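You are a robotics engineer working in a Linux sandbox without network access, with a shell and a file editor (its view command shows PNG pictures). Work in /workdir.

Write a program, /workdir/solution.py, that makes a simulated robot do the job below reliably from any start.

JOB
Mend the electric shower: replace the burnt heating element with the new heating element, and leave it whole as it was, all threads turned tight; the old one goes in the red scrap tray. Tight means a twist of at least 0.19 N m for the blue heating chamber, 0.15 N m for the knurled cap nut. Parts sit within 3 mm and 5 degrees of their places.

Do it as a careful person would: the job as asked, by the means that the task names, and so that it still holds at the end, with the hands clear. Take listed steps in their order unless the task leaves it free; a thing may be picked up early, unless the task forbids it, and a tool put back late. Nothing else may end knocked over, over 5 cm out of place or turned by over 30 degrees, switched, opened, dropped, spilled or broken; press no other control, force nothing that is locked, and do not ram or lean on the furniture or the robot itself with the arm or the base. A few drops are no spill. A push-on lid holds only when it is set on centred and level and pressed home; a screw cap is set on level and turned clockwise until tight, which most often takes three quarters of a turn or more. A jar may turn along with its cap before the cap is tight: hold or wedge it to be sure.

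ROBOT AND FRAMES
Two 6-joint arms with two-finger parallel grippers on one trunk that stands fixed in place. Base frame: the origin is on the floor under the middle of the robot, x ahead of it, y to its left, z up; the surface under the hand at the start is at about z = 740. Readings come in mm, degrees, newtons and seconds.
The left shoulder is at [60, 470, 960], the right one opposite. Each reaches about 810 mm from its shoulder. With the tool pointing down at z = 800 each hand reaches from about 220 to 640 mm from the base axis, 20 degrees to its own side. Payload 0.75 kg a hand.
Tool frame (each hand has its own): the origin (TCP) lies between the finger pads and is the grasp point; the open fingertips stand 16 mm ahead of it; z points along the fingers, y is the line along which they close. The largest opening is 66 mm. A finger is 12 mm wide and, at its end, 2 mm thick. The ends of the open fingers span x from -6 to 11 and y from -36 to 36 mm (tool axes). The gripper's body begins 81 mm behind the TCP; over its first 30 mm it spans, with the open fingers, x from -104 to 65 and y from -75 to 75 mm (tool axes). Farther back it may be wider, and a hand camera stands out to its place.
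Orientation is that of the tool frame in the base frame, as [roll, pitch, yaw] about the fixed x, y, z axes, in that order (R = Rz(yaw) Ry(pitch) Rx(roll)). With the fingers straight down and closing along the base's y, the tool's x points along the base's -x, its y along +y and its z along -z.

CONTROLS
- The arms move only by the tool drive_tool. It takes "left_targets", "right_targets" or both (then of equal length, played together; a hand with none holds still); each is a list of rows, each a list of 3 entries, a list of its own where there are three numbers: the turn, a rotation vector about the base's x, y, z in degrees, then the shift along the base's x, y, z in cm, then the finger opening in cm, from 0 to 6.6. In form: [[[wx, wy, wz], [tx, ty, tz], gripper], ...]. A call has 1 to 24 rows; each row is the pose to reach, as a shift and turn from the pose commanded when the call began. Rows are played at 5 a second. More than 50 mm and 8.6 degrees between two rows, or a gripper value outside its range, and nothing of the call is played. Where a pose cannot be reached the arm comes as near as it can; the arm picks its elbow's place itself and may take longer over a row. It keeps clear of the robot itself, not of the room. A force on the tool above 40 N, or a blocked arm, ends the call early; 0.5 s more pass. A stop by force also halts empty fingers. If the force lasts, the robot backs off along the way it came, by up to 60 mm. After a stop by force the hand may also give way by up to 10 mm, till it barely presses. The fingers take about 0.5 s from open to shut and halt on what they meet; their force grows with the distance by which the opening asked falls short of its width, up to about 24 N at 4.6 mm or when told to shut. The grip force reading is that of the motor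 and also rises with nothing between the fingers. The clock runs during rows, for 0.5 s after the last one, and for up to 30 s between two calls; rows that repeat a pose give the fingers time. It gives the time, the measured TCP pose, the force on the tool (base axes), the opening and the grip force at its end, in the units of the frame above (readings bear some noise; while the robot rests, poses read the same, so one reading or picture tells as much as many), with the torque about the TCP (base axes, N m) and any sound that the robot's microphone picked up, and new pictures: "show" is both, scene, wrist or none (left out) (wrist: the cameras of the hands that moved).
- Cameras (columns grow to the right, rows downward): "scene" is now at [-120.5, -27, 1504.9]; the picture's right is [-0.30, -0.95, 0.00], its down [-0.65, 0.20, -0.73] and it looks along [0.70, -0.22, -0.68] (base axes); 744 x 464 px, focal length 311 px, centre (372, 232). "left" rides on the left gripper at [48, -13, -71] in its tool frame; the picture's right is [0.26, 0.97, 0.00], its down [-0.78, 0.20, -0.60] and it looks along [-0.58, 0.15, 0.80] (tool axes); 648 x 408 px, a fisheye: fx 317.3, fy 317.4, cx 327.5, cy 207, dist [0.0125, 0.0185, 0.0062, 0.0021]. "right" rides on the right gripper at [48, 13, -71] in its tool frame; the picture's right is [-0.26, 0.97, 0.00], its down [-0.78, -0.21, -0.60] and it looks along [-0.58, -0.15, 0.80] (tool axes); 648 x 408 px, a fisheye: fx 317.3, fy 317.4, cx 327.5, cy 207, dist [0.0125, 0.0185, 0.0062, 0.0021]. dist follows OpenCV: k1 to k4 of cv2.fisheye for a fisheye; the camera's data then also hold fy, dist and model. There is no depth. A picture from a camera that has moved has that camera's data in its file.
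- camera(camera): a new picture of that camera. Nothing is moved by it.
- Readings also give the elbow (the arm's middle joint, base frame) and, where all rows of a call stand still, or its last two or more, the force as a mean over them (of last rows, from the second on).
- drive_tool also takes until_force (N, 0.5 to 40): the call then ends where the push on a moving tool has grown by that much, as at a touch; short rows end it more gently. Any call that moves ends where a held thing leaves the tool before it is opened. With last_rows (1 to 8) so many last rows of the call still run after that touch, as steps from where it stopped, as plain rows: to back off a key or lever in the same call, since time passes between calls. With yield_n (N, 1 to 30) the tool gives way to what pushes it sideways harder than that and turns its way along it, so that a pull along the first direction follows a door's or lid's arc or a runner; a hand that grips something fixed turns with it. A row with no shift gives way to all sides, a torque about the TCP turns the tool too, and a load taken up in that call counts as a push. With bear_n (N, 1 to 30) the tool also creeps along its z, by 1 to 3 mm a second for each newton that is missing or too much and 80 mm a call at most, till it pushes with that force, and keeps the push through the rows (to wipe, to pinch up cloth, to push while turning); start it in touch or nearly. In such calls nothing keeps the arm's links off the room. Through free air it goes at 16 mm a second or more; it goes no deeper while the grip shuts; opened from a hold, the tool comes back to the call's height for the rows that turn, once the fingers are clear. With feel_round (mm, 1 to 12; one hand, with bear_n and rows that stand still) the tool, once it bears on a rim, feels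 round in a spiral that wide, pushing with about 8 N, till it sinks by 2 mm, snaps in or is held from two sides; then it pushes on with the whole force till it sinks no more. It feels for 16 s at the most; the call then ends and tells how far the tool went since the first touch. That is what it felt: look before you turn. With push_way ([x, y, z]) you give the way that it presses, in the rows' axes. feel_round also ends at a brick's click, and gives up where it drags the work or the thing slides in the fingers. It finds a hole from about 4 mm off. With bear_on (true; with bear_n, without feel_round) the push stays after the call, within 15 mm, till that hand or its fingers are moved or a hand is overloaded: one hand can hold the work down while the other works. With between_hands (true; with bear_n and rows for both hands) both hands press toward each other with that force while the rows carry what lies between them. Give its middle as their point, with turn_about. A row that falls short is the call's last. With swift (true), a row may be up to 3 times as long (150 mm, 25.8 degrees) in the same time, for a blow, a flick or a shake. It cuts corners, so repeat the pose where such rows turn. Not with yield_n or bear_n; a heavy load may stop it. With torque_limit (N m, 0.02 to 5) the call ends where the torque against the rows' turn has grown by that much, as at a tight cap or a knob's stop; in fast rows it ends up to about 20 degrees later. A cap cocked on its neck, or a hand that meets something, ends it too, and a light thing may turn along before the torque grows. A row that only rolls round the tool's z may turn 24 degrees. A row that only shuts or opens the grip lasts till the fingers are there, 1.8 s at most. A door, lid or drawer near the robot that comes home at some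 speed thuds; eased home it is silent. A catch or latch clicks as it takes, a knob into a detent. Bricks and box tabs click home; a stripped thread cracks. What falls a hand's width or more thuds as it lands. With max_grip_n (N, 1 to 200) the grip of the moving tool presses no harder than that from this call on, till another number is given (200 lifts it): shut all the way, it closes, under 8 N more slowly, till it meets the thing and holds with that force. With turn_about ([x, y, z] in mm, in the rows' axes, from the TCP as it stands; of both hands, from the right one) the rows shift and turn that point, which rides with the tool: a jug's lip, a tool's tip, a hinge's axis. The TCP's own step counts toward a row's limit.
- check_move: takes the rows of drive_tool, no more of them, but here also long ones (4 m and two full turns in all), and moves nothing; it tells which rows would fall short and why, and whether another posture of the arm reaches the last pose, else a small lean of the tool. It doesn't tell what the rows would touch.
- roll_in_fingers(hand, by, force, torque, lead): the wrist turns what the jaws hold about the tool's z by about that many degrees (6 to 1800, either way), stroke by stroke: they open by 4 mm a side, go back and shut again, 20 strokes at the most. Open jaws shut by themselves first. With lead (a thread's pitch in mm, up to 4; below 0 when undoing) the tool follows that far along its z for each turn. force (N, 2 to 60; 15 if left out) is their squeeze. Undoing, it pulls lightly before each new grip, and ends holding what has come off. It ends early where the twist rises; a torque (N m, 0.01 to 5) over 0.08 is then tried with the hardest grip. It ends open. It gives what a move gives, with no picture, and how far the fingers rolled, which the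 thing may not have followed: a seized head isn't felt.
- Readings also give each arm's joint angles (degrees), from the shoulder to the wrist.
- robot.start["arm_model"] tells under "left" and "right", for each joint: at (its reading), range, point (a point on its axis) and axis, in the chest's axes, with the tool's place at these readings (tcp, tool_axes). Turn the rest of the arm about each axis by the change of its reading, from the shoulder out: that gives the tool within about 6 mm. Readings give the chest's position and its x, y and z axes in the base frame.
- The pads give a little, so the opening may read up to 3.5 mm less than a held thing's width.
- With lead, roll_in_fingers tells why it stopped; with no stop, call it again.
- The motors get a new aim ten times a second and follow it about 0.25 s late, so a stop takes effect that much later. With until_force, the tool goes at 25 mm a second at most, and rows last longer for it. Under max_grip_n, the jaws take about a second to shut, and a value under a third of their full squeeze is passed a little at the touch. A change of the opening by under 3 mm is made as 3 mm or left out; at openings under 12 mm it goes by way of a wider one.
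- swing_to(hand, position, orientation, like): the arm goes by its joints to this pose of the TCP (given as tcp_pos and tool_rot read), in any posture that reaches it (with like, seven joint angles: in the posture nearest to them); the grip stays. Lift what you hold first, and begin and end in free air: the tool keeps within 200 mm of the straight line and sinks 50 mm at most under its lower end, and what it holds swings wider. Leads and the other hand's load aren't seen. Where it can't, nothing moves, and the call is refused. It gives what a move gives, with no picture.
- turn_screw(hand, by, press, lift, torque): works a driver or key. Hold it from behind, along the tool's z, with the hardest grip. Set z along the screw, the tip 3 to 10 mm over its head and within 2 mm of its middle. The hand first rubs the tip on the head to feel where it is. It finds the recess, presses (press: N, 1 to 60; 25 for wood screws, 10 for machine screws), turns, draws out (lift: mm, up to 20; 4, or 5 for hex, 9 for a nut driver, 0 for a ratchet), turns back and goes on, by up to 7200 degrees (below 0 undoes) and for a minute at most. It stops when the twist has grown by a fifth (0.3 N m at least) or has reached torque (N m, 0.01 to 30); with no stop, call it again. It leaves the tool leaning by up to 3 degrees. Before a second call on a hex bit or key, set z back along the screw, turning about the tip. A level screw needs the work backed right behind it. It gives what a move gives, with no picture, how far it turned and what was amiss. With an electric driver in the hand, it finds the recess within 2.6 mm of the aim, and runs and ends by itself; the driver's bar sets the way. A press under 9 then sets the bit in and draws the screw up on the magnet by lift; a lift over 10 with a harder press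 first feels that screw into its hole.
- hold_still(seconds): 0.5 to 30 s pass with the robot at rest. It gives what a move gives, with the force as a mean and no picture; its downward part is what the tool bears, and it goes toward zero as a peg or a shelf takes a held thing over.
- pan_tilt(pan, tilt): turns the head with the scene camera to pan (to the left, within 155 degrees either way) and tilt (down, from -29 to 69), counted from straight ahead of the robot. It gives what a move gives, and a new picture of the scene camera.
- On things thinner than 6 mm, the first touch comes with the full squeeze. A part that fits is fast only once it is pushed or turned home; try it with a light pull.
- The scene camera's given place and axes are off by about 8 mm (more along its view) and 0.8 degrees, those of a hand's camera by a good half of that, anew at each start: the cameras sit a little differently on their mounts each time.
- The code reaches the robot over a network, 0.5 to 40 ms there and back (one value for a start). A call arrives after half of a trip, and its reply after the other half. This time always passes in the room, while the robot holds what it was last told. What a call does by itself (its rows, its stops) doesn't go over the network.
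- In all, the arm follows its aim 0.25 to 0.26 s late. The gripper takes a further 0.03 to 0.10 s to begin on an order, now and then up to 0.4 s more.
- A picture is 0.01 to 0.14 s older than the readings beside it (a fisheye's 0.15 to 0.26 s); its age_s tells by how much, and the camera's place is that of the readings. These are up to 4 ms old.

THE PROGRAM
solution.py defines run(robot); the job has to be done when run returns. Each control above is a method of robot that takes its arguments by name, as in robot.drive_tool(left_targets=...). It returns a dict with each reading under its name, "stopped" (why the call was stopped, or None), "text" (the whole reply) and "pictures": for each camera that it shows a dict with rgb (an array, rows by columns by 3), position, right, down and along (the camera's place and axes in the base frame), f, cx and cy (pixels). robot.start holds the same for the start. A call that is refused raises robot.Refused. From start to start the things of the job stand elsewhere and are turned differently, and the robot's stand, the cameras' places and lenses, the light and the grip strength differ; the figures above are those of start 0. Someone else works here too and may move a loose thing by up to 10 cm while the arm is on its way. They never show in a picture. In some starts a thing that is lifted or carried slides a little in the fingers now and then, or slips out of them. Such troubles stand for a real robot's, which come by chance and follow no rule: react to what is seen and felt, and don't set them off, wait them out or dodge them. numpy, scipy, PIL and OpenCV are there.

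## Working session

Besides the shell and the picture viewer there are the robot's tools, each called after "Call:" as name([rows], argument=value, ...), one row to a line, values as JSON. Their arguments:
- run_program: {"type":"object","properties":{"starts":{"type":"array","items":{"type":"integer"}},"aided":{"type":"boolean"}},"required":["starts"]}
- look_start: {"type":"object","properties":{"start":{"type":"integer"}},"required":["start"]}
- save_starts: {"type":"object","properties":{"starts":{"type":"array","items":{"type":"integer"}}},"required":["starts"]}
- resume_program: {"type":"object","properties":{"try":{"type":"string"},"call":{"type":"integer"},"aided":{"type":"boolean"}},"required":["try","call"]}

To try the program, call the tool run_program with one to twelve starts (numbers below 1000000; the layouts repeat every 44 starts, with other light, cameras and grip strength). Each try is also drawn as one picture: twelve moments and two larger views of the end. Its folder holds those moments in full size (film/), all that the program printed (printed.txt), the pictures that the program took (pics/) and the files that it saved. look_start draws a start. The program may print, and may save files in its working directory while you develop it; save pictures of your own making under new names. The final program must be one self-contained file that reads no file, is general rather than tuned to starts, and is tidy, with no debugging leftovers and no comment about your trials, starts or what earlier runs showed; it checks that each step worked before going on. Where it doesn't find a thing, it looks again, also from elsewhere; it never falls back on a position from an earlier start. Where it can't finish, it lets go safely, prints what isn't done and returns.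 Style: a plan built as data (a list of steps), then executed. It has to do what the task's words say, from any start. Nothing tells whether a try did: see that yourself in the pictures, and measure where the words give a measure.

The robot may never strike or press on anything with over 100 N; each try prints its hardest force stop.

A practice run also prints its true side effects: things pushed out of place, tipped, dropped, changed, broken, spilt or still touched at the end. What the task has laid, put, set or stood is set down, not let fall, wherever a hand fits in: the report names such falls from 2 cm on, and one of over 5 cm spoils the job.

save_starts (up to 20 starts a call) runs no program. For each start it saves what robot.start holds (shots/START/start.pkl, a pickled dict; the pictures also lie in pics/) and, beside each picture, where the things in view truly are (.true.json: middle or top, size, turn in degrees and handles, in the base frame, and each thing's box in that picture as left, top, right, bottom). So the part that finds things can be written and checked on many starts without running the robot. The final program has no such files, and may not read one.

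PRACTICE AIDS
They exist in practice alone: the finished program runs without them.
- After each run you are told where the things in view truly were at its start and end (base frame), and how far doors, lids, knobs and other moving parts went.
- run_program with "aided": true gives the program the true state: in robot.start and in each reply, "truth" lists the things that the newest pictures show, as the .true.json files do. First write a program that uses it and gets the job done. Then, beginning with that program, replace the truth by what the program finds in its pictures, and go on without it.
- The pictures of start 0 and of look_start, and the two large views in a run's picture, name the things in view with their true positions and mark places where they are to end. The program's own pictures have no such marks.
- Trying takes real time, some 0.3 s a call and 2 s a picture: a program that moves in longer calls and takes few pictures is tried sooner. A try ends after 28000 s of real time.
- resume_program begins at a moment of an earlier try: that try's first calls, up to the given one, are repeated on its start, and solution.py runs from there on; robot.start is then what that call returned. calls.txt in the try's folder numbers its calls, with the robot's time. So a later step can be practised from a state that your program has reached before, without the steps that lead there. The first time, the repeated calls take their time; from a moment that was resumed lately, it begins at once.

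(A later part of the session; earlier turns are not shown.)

```bash
cd /workdir && cat src/e_bench.py src/f_parts.py
```

```text
# ---------------------------------------------------------------- the bench, as the head camera shows it

CELL = 2.0
CORNER = np.array([120.0, -600.0])
CELLS = CORNER + CELL * np.moveaxis(np.mgrid[:380, :650], 0, -1)
PLATFORM = ((187.0, 800.0, 0.0, 900.0),)
PLATFORM_SEEN = ((172.0, 800.0, 880.0, 890.0),)
RED = np.array([1.0, -1.7, 0.7], np.float32)


def on_cells(height):
    return np.dstack([CELLS, np.full(CELLS.shape[:2], height)])


def plan_view(view, height):
    """A picture's tones laid out on a level, and where it shows that level at all."""
    pixels = view.pixels(on_cells(height))
    return sample(view.tones, pixels), view.shows(pixels)


def cell_of(points):
    index = np.round((np.asarray(points)[..., :2] - CORNER) / CELL).astype(int)
    return tuple(np.moveaxis(np.clip(index, 0, np.array(CELLS.shape[:2]) - 1), -1, 0))


def depth_of(mask):
    """How far each cell lies inside a mask."""
    return CELL * np.minimum(cv2.distanceTransform(mask.astype(np.uint8), cv2.DIST_L2, 5), 999)


def mean_over(image, inner, outer, shift=(0, 0)):
    """Mean of a plan view over a ring round each cell."""
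    half = int(outer / CELL) + 1
    radii = CELL * np.hypot(*np.mgrid[-half:half + 1, -half:half + 1])
    ring = ((radii >= inner) & (radii <= outer)).astype(np.float32)
    means = cv2.filter2D(image.astype(np.float32), -1, ring / ring.sum())
    return np.roll(means, np.round(-np.array(shift) / CELL).astype(int), (0, 1))


def peaks_of(score, least, apart):
    """Places of the local maxima of a plan view, the highest first."""
    tops = (score == ndimage.maximum_filter(score, int(apart / CELL))) & (score > least)
    places = CELLS[tops][np.argsort(-score[tops])]
    return places[[(norm(places[:i] - place, axis=1) > apart / 2).all() for i, place in enumerate(places)]]


def find_shower(view):
    """Pose of the shower's board: a light plate over a dark base, on a square board."""
    light, shown = plan_view(view, HOLES_HIGH - 3)
    light, low = light.mean(2), plan_view(view, BENCH + 22)[0].mean(2)
    plate = mean_over(light, 25, 52)
    spread = np.sqrt(np.maximum(mean_over(light ** 2, 25, 52) - plate ** 2, 0))
    base = np.mean([mean_over(low, 0, 3, 53 * level(angle)[:2]) for angle in range(150, 211, 15)], axis=0)
    within_reach = (norm(CELLS - shoulder("left")[:2], axis=2) < 660) & (CELLS[..., 0] > 220) & (depth_of(shown) > 70)
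    score = (plate - 0.5 * base - 2 * spread - 0.5 * mean_over(light, 66, 78)) * within_reach
    shape = BASE + ((60.0, 0, 81.0, 99.0),)
    fits = [fit_outline([view], shape, search_outline(view, shape, [frame(rot_z(yaw), np.r_[place, BENCH])
                                                                  for yaw in range(0, 90, 6)], 12, 2.5)[0],
                        [4, 4, 0, 0, 0, 4], (2.5, 2, 1.5)) for place in peaks_of(score, 0.1, 80)[:3]]
    quality, pose = max(fits, key=lambda fit: fit[0], default=(0, None))
    print("shower", [(round(q, 2), p[:2, 3], round(float(score[cell_of(p[:, 3])]), 2)) for q, p in fits])  # DEBUG
    return pose if quality > 0.5 else None


def is_red(tones):
    return (tones @ RED > 0.17) & (tones[..., 0] - tones[..., 1] > 0.24)


def find_tray(view):
    """Pose of the red tray, or None. Black (the robot) counts neither for it nor against it."""
    tones, shown = plan_view(view, BENCH + 14)
    known = shown & (tones.mean(2) > 4.25)
    red = is_red(tones) & shown
    votes = np.where(red, 1.0, -1.0 * known).astype(np.float32)
    offsets = CELL * np.moveaxis(np.mgrid[-45:46, -45:46], 0, -1)
    best = (-1.0, None)
    for yaw in range(0, 180, 5):
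        outside = (np.abs(offsets @ rot_z(yaw)[:2, :2]) - TRAY[0][:2]).max(-1)
        inside, round_ = (outside < 0).astype(np.float32), ((outside > 3) & (outside < 12)).astype(np.float32)
        score = (cv2.filter2D(votes, -1, inside) - cv2.filter2D(red.astype(np.float32), -1, round_)) / inside.sum()
        if score.max() > best[0]:
            best = (score.max(), frame(rot_z(yaw), np.r_[CELLS.reshape(-1, 2)[score.argmax()], BENCH]))
    print("tray", round(float(best[0]), 2), best[1][:2, 3], heading(best[1][:, 0]))  # DEBUG
    if best[0] < 0.3:
        return None
    guesses = [best[1] @ frame(rot_z(yaw)) for yaw in (0, -3, 3, -6, 6)]
    return (search_outline(view, TRAY_RIM, guesses, 16, 2) + guesses)[0]


def sight_tray(view, pose):
    """Pose of the tray as a hand's camera shows its rim, or None."""
    for reach, yaws in ((30, (0, -4, 4)), (105, range(-24, 25, 4))):
        for guess in search_outline(view, TRAY_RIM, [pose @ frame(rot_z(yaw)) for yaw in yaws], reach, 2.5)[:2]:
            quality, seen = fit_outline([view], TRAY_RIM, guess, [4, 4, 1, 0.3, 0.3, 4])
            floor = view.pixels(carry(seen, rims([(35, 20, 14, 14)])))
            print("   tray rim", round(quality, 2), desc(seen), is_red(sample(view.tones, floor)).mean())  # DEBUG
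            if quality > 0.6 and is_red(sample(view.tones, floor)).mean() > 0.3:
                return frame(rot_z(heading(seen[:, 0])), np.r_[seen[:2, 3], BENCH])
    return None


class Thing:
    def __init__(self, name, shape, pose=None, hollow=None):
        self.name, self.shape, self.pose, self.hollow = name, shape, pose, hollow

    def distance(self, points):
        local = (points - self.pose[:3, 3]) @ self.pose[:3, :3]
        outside = distance_to(self.shape, local)
        return np.maximum(outside, -distance_to(self.hollow, local)) if self.hollow else outside

    def shadow(self, view):
        """The cells of the bench that it hides from a camera."""
        mask, eye = np.zeros(CELLS.shape[:2], np.uint8), view.pose[:3, 3]
        for layer in self.shape:
            rays = carry(self.pose, rims([layer], 24)) - eye
            corners = (eye + rays * (BENCH - eye[2]) / rays[:, 2:])[:, :2]
            cv2.fillConvexPoly(mask, cv2.convexHull(np.round((corners - CORNER) / CELL).astype(np.int32)[:, ::-1]), 1)
        return mask > 0


class Bench:
    """Known things with their shapes, and a map of what is bare bench and what may stand on the rest."""

    def __init__(self, things):
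        self.things = things + [Thing("platform", PLATFORM, np.eye(4))]
        self.first_view = self.view = self.tones = self.bare = self.odd = self.hidden = None
        self.heights = np.zeros(CELLS.shape[:2])

    def standing(self, but=()):
        return [thing for thing in self.things if thing.pose is not None and thing not in but]

    def read(self, view):
        """Sort the cells into bare, hidden by known things, and odd; odd ones get a cautious height."""
        self.view, self.first_view = view, self.first_view or view
        tones, shown = plan_view(view, BENCH)
        things = np.any([thing.shadow(view) for thing in self.standing()[:-1]], axis=0)
        away = depth_of(~things)
        self.hidden = (away < 7) | Thing("", PLATFORM_SEEN, np.eye(4)).shadow(view)
        near = (away > 10) & (away < 40) & shown & ~self.hidden
        near &= tones @ RED > np.percentile(tones[near] @ RED, 30)
        self.tones = tones = tones - np.median(tones[near], axis=0)
        light = tones.mean(2)
        edge = norm(np.hypot(*np.gradient(tones, axis=(0, 1))), axis=2) > 0.075
        plain = ((np.abs(tones @ RED) < 0.045) & (np.abs(tones[..., 1] - tones[..., 2]) < 0.07)
                 & (light > -0.7) & (light < 0.35) & ~edge & shown & ~self.hidden)
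        labels, count = ndimage.label(~plain & ~self.hidden)
        area, edges = (np.bincount(labels.ravel(), weights) * CELL ** 2 for weights in (None, edge.ravel()))
        plain |= ((area < 5000) & (edges < 300))[labels] & (labels > 0)
        labels, count = ndimage.label(depth_of(plain) > 3)
        touching = np.bincount(labels[near], minlength=count + 1) > 30
        self.bare = depth_of(~(touching[labels] & (labels > 0))) < 5
        self.odd = ~self.bare & ~self.hidden
        self.heights = self.heights_of(depth_of(depth_of(self.odd) <= 3) < 5, self.bare | things, view.pose[:3, 3])

    def heights_of(self, solid, bench, eye):
        """A thing on the bench is no taller than the patch that it hides from the camera allows."""
        def seen_at(height):
            return cell_of(eye[:2] + (CELLS - eye[:2]) * (eye[2] - BENCH) / (eye[2] - BENCH - height))

        rising = solid & np.any([bench[seen_at(-depth)] for depth in np.geomspace(10, 1000, 20)], axis=0)
        heights = 15.0 * rising
        for height in range(10, 261, 10):
            rising = rising & solid[seen_at(height)]
            heights += 10 * rising
        least = solid * np.minimum(15 + 1.5 * depth_of(~self.bare), 55)
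        return np.max([heights, least, ndimage.maximum_filter(heights, 13) - 80], axis=0)

    def room(self, points, but=()):
        """Distance from each point to the nearest thing."""
        height = self.heights[cell_of(points)]
        return np.min([np.where(height > 0, 0.7 * (points[:, 2] - BENCH - height), 99)]
                      + [thing.distance(points) for thing in self.standing(but)], 0)

    def explain(self, place, radius):
        """An odd patch has turned out to be a known thing."""
        self.read(self.view)
        self.heights[norm(CELLS - place[:2], axis=2) < radius] = 0

    def shun(self, place):
        """A place that looked bare has turned out to be no bench."""
        self.bare[norm(CELLS - place[:2], axis=2) < 50] = False

    def spots(self, radius, near, but):
        """Free (cost, place) pairs for a thing of this radius, the cheapest first: roomy ones near a place."""
        places = on_cells(BENCH)[::9, ::9][self.bare[::9, ::9]]
        room = np.min([depth_of(self.bare)[cell_of(places)]]
                      + [self.room(places + height * UP, but) for height in (5, 50)], axis=0) - radius
        costs = norm(places - near, axis=1) / 15 + 0.7 * np.maximum(0, 40 - room)
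        return [(costs[i] - costs.min(), places[i]) for i in np.argsort(costs) if room[i] > 8]

    def patches(self, part, near):
        """Where odd patches suggest a part, the likeliest first; for a lost one, only those that are new."""
        odd, radius, eye = self.odd, max(part.radius, part.length / 2), self.view.pose[:3, 3]
        if part.last_seen is not None:
            change = self.view.tones - self.first_view.tones
            odd = odd & (norm(sample(change - np.median(change, (0, 1)), self.view.pixels(on_cells(BENCH))), axis=2) > 0.15)
        amount = mean_over(odd, 0, radius)
        places = peaks_of(amount - mean_over(odd, radius + 4, radius + 12), 0.12, 2 * radius)
        cells = cell_of(places)
        off_tone = mean_over(self.tones * odd[..., None], 0, radius)[cells] / amount[cells][:, None] - part.tone
        costs = (norm(off_tone, axis=1) + 4 * np.abs(off_tone @ RED) + norm(places - near[:2], axis=1) / 500
                 - mean_over(self.bare, radius + 6, radius + 20)[cells])
        print("patches", [(p, round(float(c), 2), t) for c, p, t in sorted(zip(costs, places, off_tone), key=lambda x: x[0])[:3]])  # DEBUG
        places = places + (eye[:2] - places) * part.half_high / (eye[2] - BENCH)
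        return [np.r_[places[i], BENCH] for i in np.argsort(costs) if costs[i] < 0.8]

    def blind_spots(self, near):
        """Places that known things hide from the head camera, the nearest to a place first."""
        places = on_cells(BENCH)[::25, ::25][(self.hidden & (depth_of(~self.bare) < 70))[::25, ::25]]
        return sorted(places[self.room(places + 20 * UP) > 3], key=lambda place: norm(place - near))


# ---------------------------------------------------------------- the parts and the ways to grip them

# The tool's pose is given in the part's frame. A low grip is taken with the finger ends on the bench.
Grip = namedtuple("Grip", "cost tool opening width low")
STANDING, LYING, UPSIDE_DOWN = np.eye(3), rot_y(90), rot_y(180)
LIKELY, SURE = 0.42, 0.56  # shares of an outline that lie on edges


class Part(Thing):
    """A part of the shower. Heights count from its foot, but `seat` is that foot's height over the bench.

    Coming down, it meets its counterpart `meets` over the seat. The fingers take it at the height `waist`,
    where it is `width` wide, with the TCP `back` behind that. `tone` is its colour against the bench's."""

    rests = (STANDING,)
    yaws, spins, rolls = (0,), range(0, 360, 15), (0,)
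    tilts, lifts = (25, 45, 65, 90), (0, -11, 11)
    leans, off_centre = (0, 15, 30, 45), 0.0
    pitch = turns = 0

    def __init__(self, name, shape, tone):
        super().__init__(name, shape)
        self.tone, self.length = np.array(tone), shape[-1][3]
        self.radius = max(np.hypot(a, b) for a, b, _, _ in shape)
        self.half_high = min(self.radius, self.length / 2)
        self.bulk = np.vstack([rims(shape), rims(shape, 6) * [0.5, 0.5, 1]])
        self.grip, self.opening = self.waist + self.back, min(self.width + 20, OPEN)
        self.yaw, self.fitted, self.hold, self.last_seen = 0.0, False, None, None

    @property
    def lying(self):
        return abs(self.pose[2, 2]) < 0.5

    def middle(self, pose=None):
        return carry(self.pose if pose is None else pose, [0, 0, self.length / 2])

    def lose(self, pose=None):
        self.last_seen, self.pose, self.fitted = self.middle(pose), None, False

    def centred(self, axes, middle):
        return frame(axes, middle - axes[:, 2] * self.length / 2)

    def swung(self, yaw):
        """Its pose, turned about the vertical through its middle."""
        return self.centred(rot_z(yaw) @ self.pose[:3, :3], self.middle())

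    def rested(self, axes, place):
        """Its pose with these axes when it rests on a level, its middle over a place on that level."""
        pose = self.centred(axes, place)
        return raised(pose, place[2] - carry(pose, rims(self.shape, 24))[:, 2].min())

    def attitude(self, standing, hold):
        """Of the ways to stand, or to lie, the one in which the hand that holds it points down best."""
        def awkward(axes):
            tool = axes @ hold[:3, :3].T
            return tool[2, 2] + abs(tool[2, 1])

        lying = [axes @ rot_z(spin) for axes in self.rests if abs(axes[2, 2]) < 0.5 for spin in self.spins]
        return STANDING if standing or not lying else min(lying, key=awkward)

    # ---- seeing it

    def rest_poses(self, place):
        return [self.rested(rot_z(yaw) @ axes, place) for axes in self.rests
                for yaw in (self.yaws if abs(axes[2, 2]) > 0.9 else range(0, 360, 12))]

    def tumbled_poses(self, middle):
        attitudes = [rot_z(yaw) @ axes for axes in self.rests if abs(axes[2, 2]) > 0.9 for yaw in self.yaws]
        attitudes += [rot_z(yaw) @ rot_y(tilt) @ rot_z(roll)
                      for tilt in self.tilts for yaw in range(0, 360, 20) for roll in self.rolls]
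        return [self.centred(axes, middle + lift * UP) for axes in attitudes for lift in self.lifts]

    def edges(self, pose):
        return self.shape

    def plausible(self, view, pose):
        return True

    def sight(self, views, guesses, reach, play, least=LIKELY):
        """The pose near one of the guesses that some views bear out best, with that guess; or (None, None)."""
        fits = []
        for tilt in sorted({round(guess[2, 2], 1) for guess in guesses}):
            alike = [guess for guess in guesses if round(guess[2, 2], 1) == tilt]
            edges = self.edges(alike[0])
            for view in views:
                near = search_outline(view, edges, alike, reach, 1.5 if reach < 40 else 2.5) if reach else alike
                fits += [fit_outline(views, edges, guess, play) + (guess,) for guess in near[:4]]
        fits = sorted((fit for fit in fits if self.plausible(views[0], fit[1])), key=lambda fit: -fit[0])
        print("   sight", self.name, [(round(fit[0], 2), round(float(fit[1][2, 2]), 2)) for fit in fits[:5]], desc(fits[0][1] if fits else None))  # DEBUG
        return fits[0][1:] if fits and fits[0][0] > least else (None, None)

    def sight_at_rest(self, view, guesses, reach, tilt, least=LIKELY):
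        """The pose of a part that rests: its attitude is that of a guess, turned about the vertical."""
        pose, guess = self.sight([view], guesses, reach, [3, 3, 1 + 2 * tilt, tilt, tilt, 8], least)
        if pose is None:
            return None
        return self.centred(rot_z(turn_of(pose[:3, :3] @ guess[:3, :3].T)[2]) @ guess[:3, :3], self.middle(pose))

    # ---- gripping it

    def grips(self, leans=(0,)):
        """Grips across its waist from all sides, the tool leaning so far from its axis."""
        return [Grip(0.35 * lean + 3 * self.off_centre * abs(level(yaw)[0]),
                     aim([0, 0, self.waist], yaw, lean) @ frame(place=(-2.5 if lean else -self.off_centre, 0, -self.back)),
                     self.opening, self.width, False) for lean in leans for yaw in range(0, 360, 15)]

    def raising_grips(self):
        """The grips by which it can be stood up."""
        return self.grips(self.leans)

    def flat_grips(self):
        """The grips by which it can be laid down."""
        return self.grips((70, 90, 110, 135)) if len(self.rests) > 1 else []


class Nut(Part):
    seat, meets, waist, back, width = 118, 10, 10, 9.5, 34
    pitch, turns, tight = 1.5, 6, 0.28
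    rests, tilts = (STANDING, LYING, UPSIDE_DOWN), (20, 40)

    def edges(self, pose):
        return NUT_RIM if pose[2, 2] > 0.8 else NUT_BAND

    def plausible(self, view, pose):
        """Brass shows in its middle only when it is upside down."""
        if abs(pose[2, 2]) < 0.8:
            return True
        top = self.length * (pose[2, 2] > 0)
        hole, face = (np.median(sample(view.tones, view.pixels(carry(pose, rims([(radius, 0, top, top)])))) @ [1, 0, -1])
                      for radius in (2.5, 11))
        return (hole > face + 0.2) == (pose[2, 2] < 0)


class Plate(Part):
    seat, meets, waist, back, width = 81, 27, 32, 10, 42
    tilts, lifts, leans = (20, 40, 55), (0, 22), (0, 10, 20)
    holes = frame(place=(0, 0, 24.0))

    def sight(self, views, guesses, reach, play, least=LIKELY):
        """The plate is known by its holes, which repeat every 60 degrees."""
        for view in views:
            dots = dark_dots(view.rgb)
            for guess in guesses:
                holes = find_plate(view, dots, guess @ self.holes, reach + 10)
                if holes is not None:
                    yaw = heading(holes[:3, :3].T @ guess[:3, 0])
                    pose = holes @ frame(rot_z(yaw - wrap(yaw, 60))) @ inv(self.holes)
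                    print("   sight", self.name, desc(pose))  # DEBUG
                    return pose, guess
        return None, None

    def sight_at_rest(self, view, guesses, reach, tilt, least=LIKELY):
        """Its holes show a tilt well enough to keep it."""
        pose = self.sight([view], guesses, reach, None)[0]
        return frame(rot_z(heading(pose[:, 0])), pose[:3, 3]) if pose is not None and slope(pose) < 3 else pose


class Chamber(Part):
    seat, meets, waist, back, width = 48, 9, 40, 8, 54
    pitch, turns, tight = 3, 2, 0.32
    rests = (STANDING, LYING)


class Element(Part):
    seat, meets, waist, back, width = 48, 9, 40.5, 2.5, 17
    rests = (rot_y(88.7) @ rot_z(90), STANDING, rot_y(96.4))
    yaws, spins, rolls = range(0, 180, 12), (0, 180), (0, 90)
    off_centre = 2.0

    def low_grip(self, cost, at, opening, width, lean, side=0, roll=0, swing=0):
        """Grip of the lying part at a point of its axis, the tool leaning toward its foot unless swung round."""
        yaw, point = heading(-self.pose[:, 2]) + swing, carry(self.pose, [0, 0, at])
        axes = turn(side * level(yaw)) @ aim(point, yaw, lean, roll)[:3, :3]
        tool = frame(axes, point - 2.5 * axes[:, 0])
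        sunk = carry(self.pose, self.bulk)[:, 2].min() - carry(tool, hand_points(opening)[:8, :3])[:, 2].min()
        tool = shifted(tool, axes[:, 2] * sunk / axes[2, 2])
        return Grip(cost + 0.8 * abs(side), inv(self.pose) @ tool, opening, width, True)

    def raising_grips(self):
        """When it lies: at the knob and half way round, so that the other half stands it up."""
        if not self.lying:
            return self.grips(self.leans)
        return [self.low_grip(0.4 * (45 - lean), self.waist, 38.0, 17, lean) for lean in (45, 41)]

    def flat_grips(self):
        """Across the coil, or end to end."""
        leans = [(lean, roll) for lean in (0, -15, 15, -30, 30, -40, 40) for roll in (0, 180) if self.lying]
        return ([self.low_grip(0.3 * abs(lean) + (36 - opening) / 2, 27 + 0.14 * abs(lean), opening, 16, lean, side, roll)
                 for lean, roll in leans for side in (0, -12, 12, -24, 24) for opening in (36.0, 26.0)]
                + [self.low_grip(0.3 * abs(lean) + 10, 23, OPEN, 45, lean, 0, roll, 90) for lean, roll in leans])
```

```bash
cd /workdir && cat src/g_hands.py
```

```text
# ---------------------------------------------------------------- finding, taking and setting down

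# A way to move a part: by which arm and grips, to stand or lie, in the tray or not, and what a goal costs later on.
Route = namedtuple("Route", "cost arm grips standing to_tray later", defaults=(False, None))
HOVER = 30.0
FLATTEST = -0.45  # upward part of the tool's z


def cheapest(options):
    return min(options, key=lambda option: option[0])


class Hands:
    """Both arms at the bench, with what is known of the things on it."""

    def __init__(self, robot, parts):
        self.robot, self.parts = robot, parts
        self.left, self.right = self.arms = Arm(robot, "left"), Arm(robot, "right")
        self.base, self.socket = Thing("shower", BASE, hollow=HOLLOW), Thing("socket", SOCKET)
        self.tray = Thing("tray", TRAY, hollow=TRAY_HOLLOW)
        self.bench = Bench([self.base, self.socket, self.tray] + parts)
        self.scene_shift = np.zeros(3)

    def seat_of(self, part):
        return frame(rot_z(part.yaw), self.base.pose[:3, 3] + part.seat * UP)

    def over_shower(self, part, pose):
        return norm((part.middle(pose) - self.base.pose[:3, 3])[:2]) < BASE[-1][0] + part.radius

    def above_shower(self):
        """The height that clears the shower and all that is fitted to it."""
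        return BENCH + 10 + max([BASE[-1][3]] + [part.seat + part.length for part in self.parts if part.fitted])

    # ---- planning

    def room(self, arm, joints, opening, but=()):
        """Least spare room round the hand, and least height of the hand over the bench (finger ends aside)."""
        points, needs = arm.body(joints, opening)
        return (self.bench.room(points, but) - needs).min(), (points[24:, 2] - needs[24:]).min() - BENCH

    def rate(self, arm, tool, opening, but=(), back=HOVER * UP):
        """Cost of going to a pose by way of a hover; infinite if either cannot be had."""
        postures = [arm.solve(pose) if pose[2, 2] < FLATTEST else None for pose in (tool, shifted(tool, back))]
        if any(joints is None or strain(joints) == np.inf for joints in postures):
            return np.inf
        room, height = self.room(arm, postures[0], opening, but)
        if min(room + 2, height) >= 0:
            room = min(room, self.room(arm, postures[1], opening, but)[0])
        if min(room + 2, height) < 0:
            return np.inf
        return strain(postures[0]) + 2 * max(0, 10 - room) + 15 * max(0, -room) + max(0, 10 - height)

    def rate_grip(self, arm, part, pose, grip):
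        tool = pose @ grip.tool
        return grip.cost + 40 * abs(tool[2, 1]) + self.rate(arm, tool, grip.opening, [part], -HOVER * tool[:3, 2])

    def cheapest_grip(self, arm, part, grips):
        """Tells for a goal what taking the part up from there would cost."""
        return lambda pose: min((self.rate_grip(arm, part, pose, grip) for grip in grips), default=np.inf)

    def spots_for(self, route, part):
        if not route.to_tray:
            radius = part.radius if route.standing else max(part.radius, part.length / 2) + 5
            return self.bench.spots(radius, self.base.pose[:3, 3], [part])
        places = [(0.25 * abs(x) + 0.6 * abs(y), (x, y, TRAY_FLOOR)) for x in (0, -15, 15, -30, 30) for y in (0, -13, 13)
                  if route.standing or abs(x) + 2 * abs(y) < 20]
        return [(cost, carry(self.tray.pose, place)) for cost, place in sorted(places)]

    def best_goal(self, route, part, hold, opening):
        """The cheapest (cost, pose) goal of a route for a part that is held so; the cost is infinite without one."""
        arm, axes, best = route.arm, part.attitude(route.standing, hold), (np.inf, None)
        poses = [part.rested(rot_z(yaw) @ axes, np.zeros(3)) for yaw in range(0, 360, 20)]
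        for (cost, spot), pose in product(self.spots_for(route, part), poses):
            pose = shifted(pose, spot)
            tool = pose @ inv(hold)
            if cost + 10 > best[0] or tool[2, 2] > FLATTEST:
                break
            cost += self.rate(arm, tool, opening, [part])
            if cost < best[0] and arm.load:
                cost += abs(arm.solve(tool)[5] - arm.joints[5]) / 25
            if cost < best[0] and route.later:
                cost += route.later(pose)
            best = cheapest([best, (cost, pose)])
        return best

    def choose(self, part, routes):
        """The cheapest route and grip by which a part gets from where it is to a goal, or (None, None)."""
        best = (np.inf, None, None)
        for route in routes:
            tried = set()
            for cost, grip in sorted(((route.cost + self.rate_grip(route.arm, part, part.pose, grip), grip)
                                      for grip in route.grips), key=lambda option: option[0]):
                if cost + 8 >= best[0]:
                    break
                hold = inv(grip.tool)
                slant = tuple(np.round(part.attitude(route.standing, hold)[2] @ grip.tool[:3, :3], 1))
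                if slant not in tried:
                    tried.add(slant)
                    best = cheapest([best, (cost + self.best_goal(route, part, hold, grip.opening)[0], route, grip)])
        print("   choose", part.name, round(best[0], 1), best[1] and (best[1].arm.hand, best[1].cost, desc(part.pose @ best[2].tool), best[2].opening))  # DEBUG
        return best[1:]

    def clearance(self, arm, joints):
        """Least room round the hand and its load, the bench included."""
        pose, room = arm.pose_at(joints), self.room(arm, joints, arm.width // 6 * 6 + 6)[0]
        points = carry(pose, hand_points(OPEN)[:8, :3])
        if arm.load:
            points = np.vstack([points, carry(pose @ arm.load.hold, arm.load.bulk)])
            room = min(room, self.bench.room(points[8:]).min())
        return min(room, points[:, 2].min() - BENCH)

    def way_to(self, arm, end):
        """Joint angles that lead up as far as needed, across (if need be near the shoulder), and down to a posture.

        Near an end beside something tall, the room that this end has is enough."""
        ends = [(joints, arm.pose_at(joints)[:3, 3]) for joints in (arm.joints, end)]
        rooms = [(place[:2], self.clearance(arm, arm.upward(joints, place[2] + 100)[-1]) - 2) for joints, place in ends]

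        def clear(joints):
            place = arm.pose_at(joints)[:2, 3]
            return self.clearance(arm, joints) > min(margin, *(room + 0.2 * norm(place - at) for at, room in rooms))

        for margin, tucked in product((17, 8, 2), (False, True)):
            for height in np.arange(min(1090, *(place[2] for _, place in ends)), 1100, 20):
                up, down = arm.upward(arm.joints, height), arm.upward(end, height)[::-1]
                stations = [up[-1]] + [arm.tucked(joints) for joints in (up[-1], down[0]) if tucked] + [down[0]]
                legs = [(start, stop, arm.across(start, stop)) for start, stop in zip(stations, stations[1:])]
                if all(clear(joints) for start, stop, leg in legs for joints in np.linspace(start, stop, 2 * len(leg) + 1)):
                    if margin < 17 or tucked: print("   way", margin, tucked, height)  # DEBUG
                    return up[1:] + [joints for _, _, leg in legs for joints in leg] + down[1:]
        raise Trouble(f"the {arm.hand} arm has no clear way")

    # ---- moving

    def check(self, arm):
        """Raise Trouble if the last move was stopped or the hand has lost its load."""
        stopped, part = arm.stopped, arm.load
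        if stopped:
            arm.relax()
        if part and arm.width < 6:
            arm.load = None
            part.lose(arm.pose @ part.hold)
            raise Trouble(f"the {part.name} slipped from the fingers")
        if stopped:
            raise Trouble(f"the {arm.hand} arm was {stopped}")

    def move(self, arm, goal, **options):
        arm.move(arm.within_reach(goal), **options)
        self.check(arm)

    def travel(self, arm, goal):
        end = arm.solve(goal)
        if end is None:
            raise Trouble(f"the {arm.hand} arm cannot reach {goal[:3, 3].round()}")
        arm.follow(self.way_to(arm, end))
        self.check(arm)
        for limit in (4, 8, 8):
            if norm(gap(arm.pose, goal)[:3]) > limit:
                self.move(arm, goal)
        if norm(gap(arm.pose, goal)[:3]) > 25:
            raise Trouble(f"the {arm.hand} arm is held up on its way")

    def park(self, arm):
        pose = arm.facing(arm.shoulder + [260, 0, 120])
        if norm(gap(arm.pose, pose)[:3]) > 20:
            self.travel(arm, pose)

    def reach_out(self, arm, goal):
        self.park(self.right if arm is self.left else self.left)
        self.travel(arm, arm.within_reach(goal))

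    # ---- looking

    def scene(self, reply):
        view = View(reply["pictures"]["scene"])
        view.pose = shifted(view.given, self.scene_shift)
        keep(view)  # DEBUG
        return view

    def survey(self):
        """With both arms out of the way, find the tray anew and map the bench."""
        for arm in self.arms:
            self.park(arm)
        view = self.scene(self.robot.camera(camera="scene"))
        self.tray.pose = find_tray(view)
        self.bench.read(view)

    def view_of(self, part, place, arms, unlike=None):
        """Picture of a place from a hand with a clear line of sight, not from the side of an earlier one; or None."""
        options = [(np.inf, None, None)]
        for arm, away, lean, roll in product(arms, (95, 135), (0, 15, 30, 45), range(-135, 136, 45)):
            tool = arm.facing(place, roll, lean) @ frame(place=(25, 0, -away))
            eye, cost = (tool @ arm.mount)[:3, 3], self.rate(arm, tool, OPEN, back=0 * UP)
            if cost < np.inf and (unlike is None or unit(eye - place) @ unit(unlike.pose[:3, 3] - place) < 0.88):
                cost += 3 * max(0, 20 - self.bench.room(np.linspace(place, eye, 12)[4:], [part]).min())
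                cost += 0.3 * (lean + away) + 15 * (arm is self.right) + norm(gap(arm.pose, tool)[3:]) / 30
                options.append((cost, arm, tool))
        _, arm, tool = cheapest(options)
        if arm is None:
            return None
        self.reach_out(arm, tool)
        arm.grip(OPEN)
        return arm.look()

    def second_view(self, part, place, view):
        """A view together with one from another side, if that can be had."""
        other = self.view_of(part, place, [view.arm], view)
        return [view] if other is None else [view, other]

    def look_for(self, part, place, reach, on_level=True):
        """Look closely at a place, on a level or not. If the part is there, note its pose and give the picture."""
        middle = place + on_level * (part.half_high + 5) * UP
        view = self.view_of(part, middle, self.arms)
        if view is None:
            return None
        guesses, pose, sure = part.rest_poses(place) * on_level, None, view.arm.calibrated
        if on_level:
            pose = part.sight_at_rest(view, guesses, reach + 18 * (not sure), 1 if sure else 3, SURE)
        if pose is None:
            views = self.second_view(part, middle, view)
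            pose = part.sight(views, guesses + part.tumbled_poses(middle), max(reach, 40), [3, 3, 7, 10, 10, 10],
                              SURE - 0.06 * (len(views) - 1))[0]
        loose = [other for other in self.parts if other.pose is not None and not other.fitted]
        if pose is None or any(norm(other.middle() - part.middle(pose)) < 14 for other in loose):
            return None
        part.pose = pose
        return view

    def find(self, part):
        """Find a part: at patches that the head camera shows, on the shower, and where the bench is hidden."""
        self.survey()
        seat, lost = self.seat_of(part), part.last_seen is not None
        near = part.last_seen if lost else seat[:3, 3]
        looks = [(place, 18) for place in self.bench.patches(part, near)[:3]]
        if lost and all(other.seat < part.seat for other in self.parts if other.fitted):
            looks.append((part.middle(seat), 50, False))
        if lost and not self.over_shower(part, frame(place=near)):
            looks.append((np.r_[near[:2], BENCH], 36))
        for look in looks + [(place, 36) for place in self.bench.blind_spots(near)[:6]]:
            if self.look_for(part, *look):
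                break
        else:
            raise Trouble(f"the {part.name} is nowhere to be seen")
        off = part.pose[:3, 3] - seat[:3, 3]
        if part.pitch and norm(off[:2]) < 4 and off[2] < part.meets + 3 and part.pose[2, 2] > 0.95:
            part.pose, part.fitted = raised(seat, max(0, off[2])), True
        self.bench.explain(part.middle(), max(part.radius, part.length / 2) + 16)

    def measure_hold(self, arm):
        """See how the part lies in the fingers now; tells whether it could be seen."""
        part, view = arm.load, arm.look()
        self.check(arm)
        pose = part.sight([view], [arm.pose @ part.hold], 0, [2, 2, 2, 3, 3, 4])[0]
        if pose is None:
            pads = np.array([2.5, 0, 7])
            slid = [raised(arm.pose @ frame(rot_y(angle), pads - rot_y(angle) @ pads) @ part.hold, -drop)
                    for drop in (0, -3, 3, 6, 9) for angle in range(-24, 25, 6)]
            pose = part.sight([view], slid, 6, [2, 2, 2, 3, 3, 4])[0]
        if pose is not None:
            print("   hold changed by", gap(arm.pose @ part.hold, pose))  # DEBUG
            part.hold = inv(arm.pose) @ pose
        return pose is not None

    def place_tray(self, view):
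        """Note where a hand's picture shows the tray; tells whether it did."""
        pose = sight_tray(view, self.tray.pose)
        if pose is not None:
            self.tray.pose = pose
        return pose is not None

    # ---- taking and setting down

    def shut_on(self, arm, part, width):
        if abs(arm.grip(0) - width) > 5:
            part.lose()
            raise Trouble(f"the fingers missed the {part.name}")

    def come_down(self, arm, goal, *tolerances):
        """Bring the open fingers down round a part; a touch is fine only at the very end."""
        arm.move(goal, step=5, until_force=12)
        if arm.stopped and norm(gap(arm.pose, goal)[:3]) < 4:
            arm.relax()
        else:
            self.check(arm)
            arm.settle(goal, *tolerances)

    def take_hold(self, arm, part):
        """The gripped part goes with the hand from now on."""
        part.hold, part.pose, part.fitted, arm.load = inv(arm.pose) @ part.pose, None, False, part

    def pick_up(self, arm, part, grip):
        """Bring the open fingers round a part, looking at it again on the way; shut them and lift."""
        def tool(back=0.0):
            return arm.within_reach(part.pose @ grip.tool @ frame(place=(0, 0, -back)))

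        planned = part.middle()
        self.reach_out(arm, tool(HOVER))
        pose = part.sight_at_rest(arm.look(), [part.swung(yaw) for yaw in (0, -8, 8)[:len(part.yaws)]], 21, 1)
        if pose is not None:
            part.pose = pose
        elif not part.fitted:
            part.lose()
            raise Trouble(f"the {part.name} is not where it was")
        if norm(part.middle() - planned) > 4:
            joints = arm.solve(raised(part.pose @ grip.tool, -8))
            if joints is None or self.room(arm, arm.solve(tool()), grip.opening, [part])[0] < -2.5:
                raise Trouble(f"the {part.name} needs another grip")
            self.move(arm, tool(HOVER), step=12)
        arm.grip(grip.opening)
        if grip.low:
            self.move(arm, raised(tool(), 10), step=12)
            arm.settle(raised(tool(), 10), 1.5, 3, 2)
            if not arm.lower(tool(), 1, 14) or arm.pose[2, 3] > tool()[2, 3] + 8:
                part.lose()
                raise Trouble(f"the fingers did not get down beside the {part.name}")
            part.pose = raised(part.pose, arm.pose[2, 3] - tool()[2, 3])
            arm.settle(raised(tool(), 2), 1.5, 1.3)
        else:
            self.come_down(arm, tool())
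        self.shut_on(arm, part, grip.width)
        st(arm, f"   gripped {arm.pose[:3, 3] - tool()[:3, 3]}")  # DEBUG
        part.pose = shifted(part.pose, arm.pose[:3, 1] * (arm.pose[:3, 1] @ (arm.pose - tool())[:3, 3]))
        self.take_hold(arm, part)
        self.lift(arm)

    def lift(self, arm):
        """Lift the load straight up; out of the shower, till it is clear of it."""
        start, pose = arm.pose, arm.pose @ arm.load.hold
        rise = self.above_shower() - carry(pose, arm.load.bulk)[:, 2].min()
        self.move(arm, raised(start, 16), step=4)
        if rise > 18 and self.over_shower(arm.load, pose):
            self.move(arm, raised(start, rise), step=10)

    def let_go(self, arm, part, opening, pose):
        arm.relax()
        arm.grip(opening)
        arm.load, part.pose = None, pose

    def carry_over(self, route, opening):
        """Carry the load over the best goal of a route, or else over any free spot; gives that goal."""
        arm, part = route.arm, route.arm.load
        standing = (arm.pose @ part.hold)[2, 2] > 0.7
        for way in (route, Route(0, arm, (), standing), Route(0, arm, (), not standing)):
            goal = self.best_goal(way, part, part.hold, opening)[1]
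            if goal is not None:
                self.reach_out(arm, raised(goal @ inv(part.hold), HOVER))
                return goal
        raise Trouble(f"there is no room for the {part.name}")

    def set_down(self, route, opening):
        """Carry the load to a goal, lower it till it rests, and let go. One that hangs askew is looked for afterward."""
        arm, part = route.arm, route.arm.load
        goal, tray = self.carry_over(route, opening), self.tray.pose
        seen = not route.to_tray or self.place_tray(arm.look())
        if route.to_tray and norm(gap(tray, self.tray.pose)[:2]) > 3:
            goal = self.carry_over(route, opening)
        planned = goal @ inv(part.hold)
        seen &= self.measure_hold(arm)
        tool = goal @ inv(part.hold)
        sure = seen and norm(gap(planned, tool)[3:]) < 20 and self.rate(arm, tool, opening, [part], 12 * UP) < np.inf
        if sure:
            self.move(arm, raised(tool, 12), step=12)
        else:
            tool = planned
        landed = arm.lower(tool, 1 if sure else HOVER - 4, 16)
        st(arm, f"   set down {tool[:3, 3]} {sure}")  # DEBUG
        if not landed or arm.width < 6:
            self.check(arm)
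            self.bench.shun(goal[:3, 3])
            raise Trouble(f"the {part.name} did not come to rest")
        off = arm.pose[:3, 3] - tool[:3, 3]
        self.let_go(arm, part, opening, shifted(goal, off * [1, 1, 0]))
        if not sure or off[2] > 10:
            part.lose()
        self.move(arm, raised(tool, max(0, off[2]) + HOVER + 5), step=12)

    def transfer(self, part, routes):
        """Move a part by the best of some routes; tells whether there was one."""
        route, grip = self.choose(part, routes)
        if route is not None:
            self.pick_up(route.arm, part, grip)
            self.set_down(route, grip.opening)
        return route is not None

    # ---- after trouble

    def put_away(self, arm):
        if arm.load and arm.width > 6:
            self.lift(arm)
            self.set_down(Route(0, arm, (), (arm.pose @ arm.load.hold)[2, 2] > 0.7), min(arm.width + 20, OPEN))

    def lower_in_place(self, arm):
        if arm.load and arm.width > 6:
            height = carry(arm.pose @ arm.load.hold, arm.load.bulk)[:, 2].min() - BENCH
            arm.lower(raised(arm.pose, -height), height, 12)

    def open_and_rise(self, arm):
        part, arm.load = arm.load, None
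        if part:
            part.lose(arm.pose @ part.hold)
        if part or arm.pose[2, 3] < 1000:
            arm.relax()
            arm.grip(min(max(arm.width + 12, arm.opening), OPEN))
            arm.follow(arm.upward(arm.joints, arm.pose[2, 3] + HOVER))

    def recover(self):
        """Set down what a hand still holds, at worst where it is; open the hands and lift them clear."""
        for arm, remedy in product(self.arms, (self.put_away, self.put_away, self.lower_in_place, self.open_and_rise)):
            try:
                remedy(arm)
            except (Trouble, self.robot.Refused) as trouble:
                print(f"trouble (letting go): {trouble}")
```

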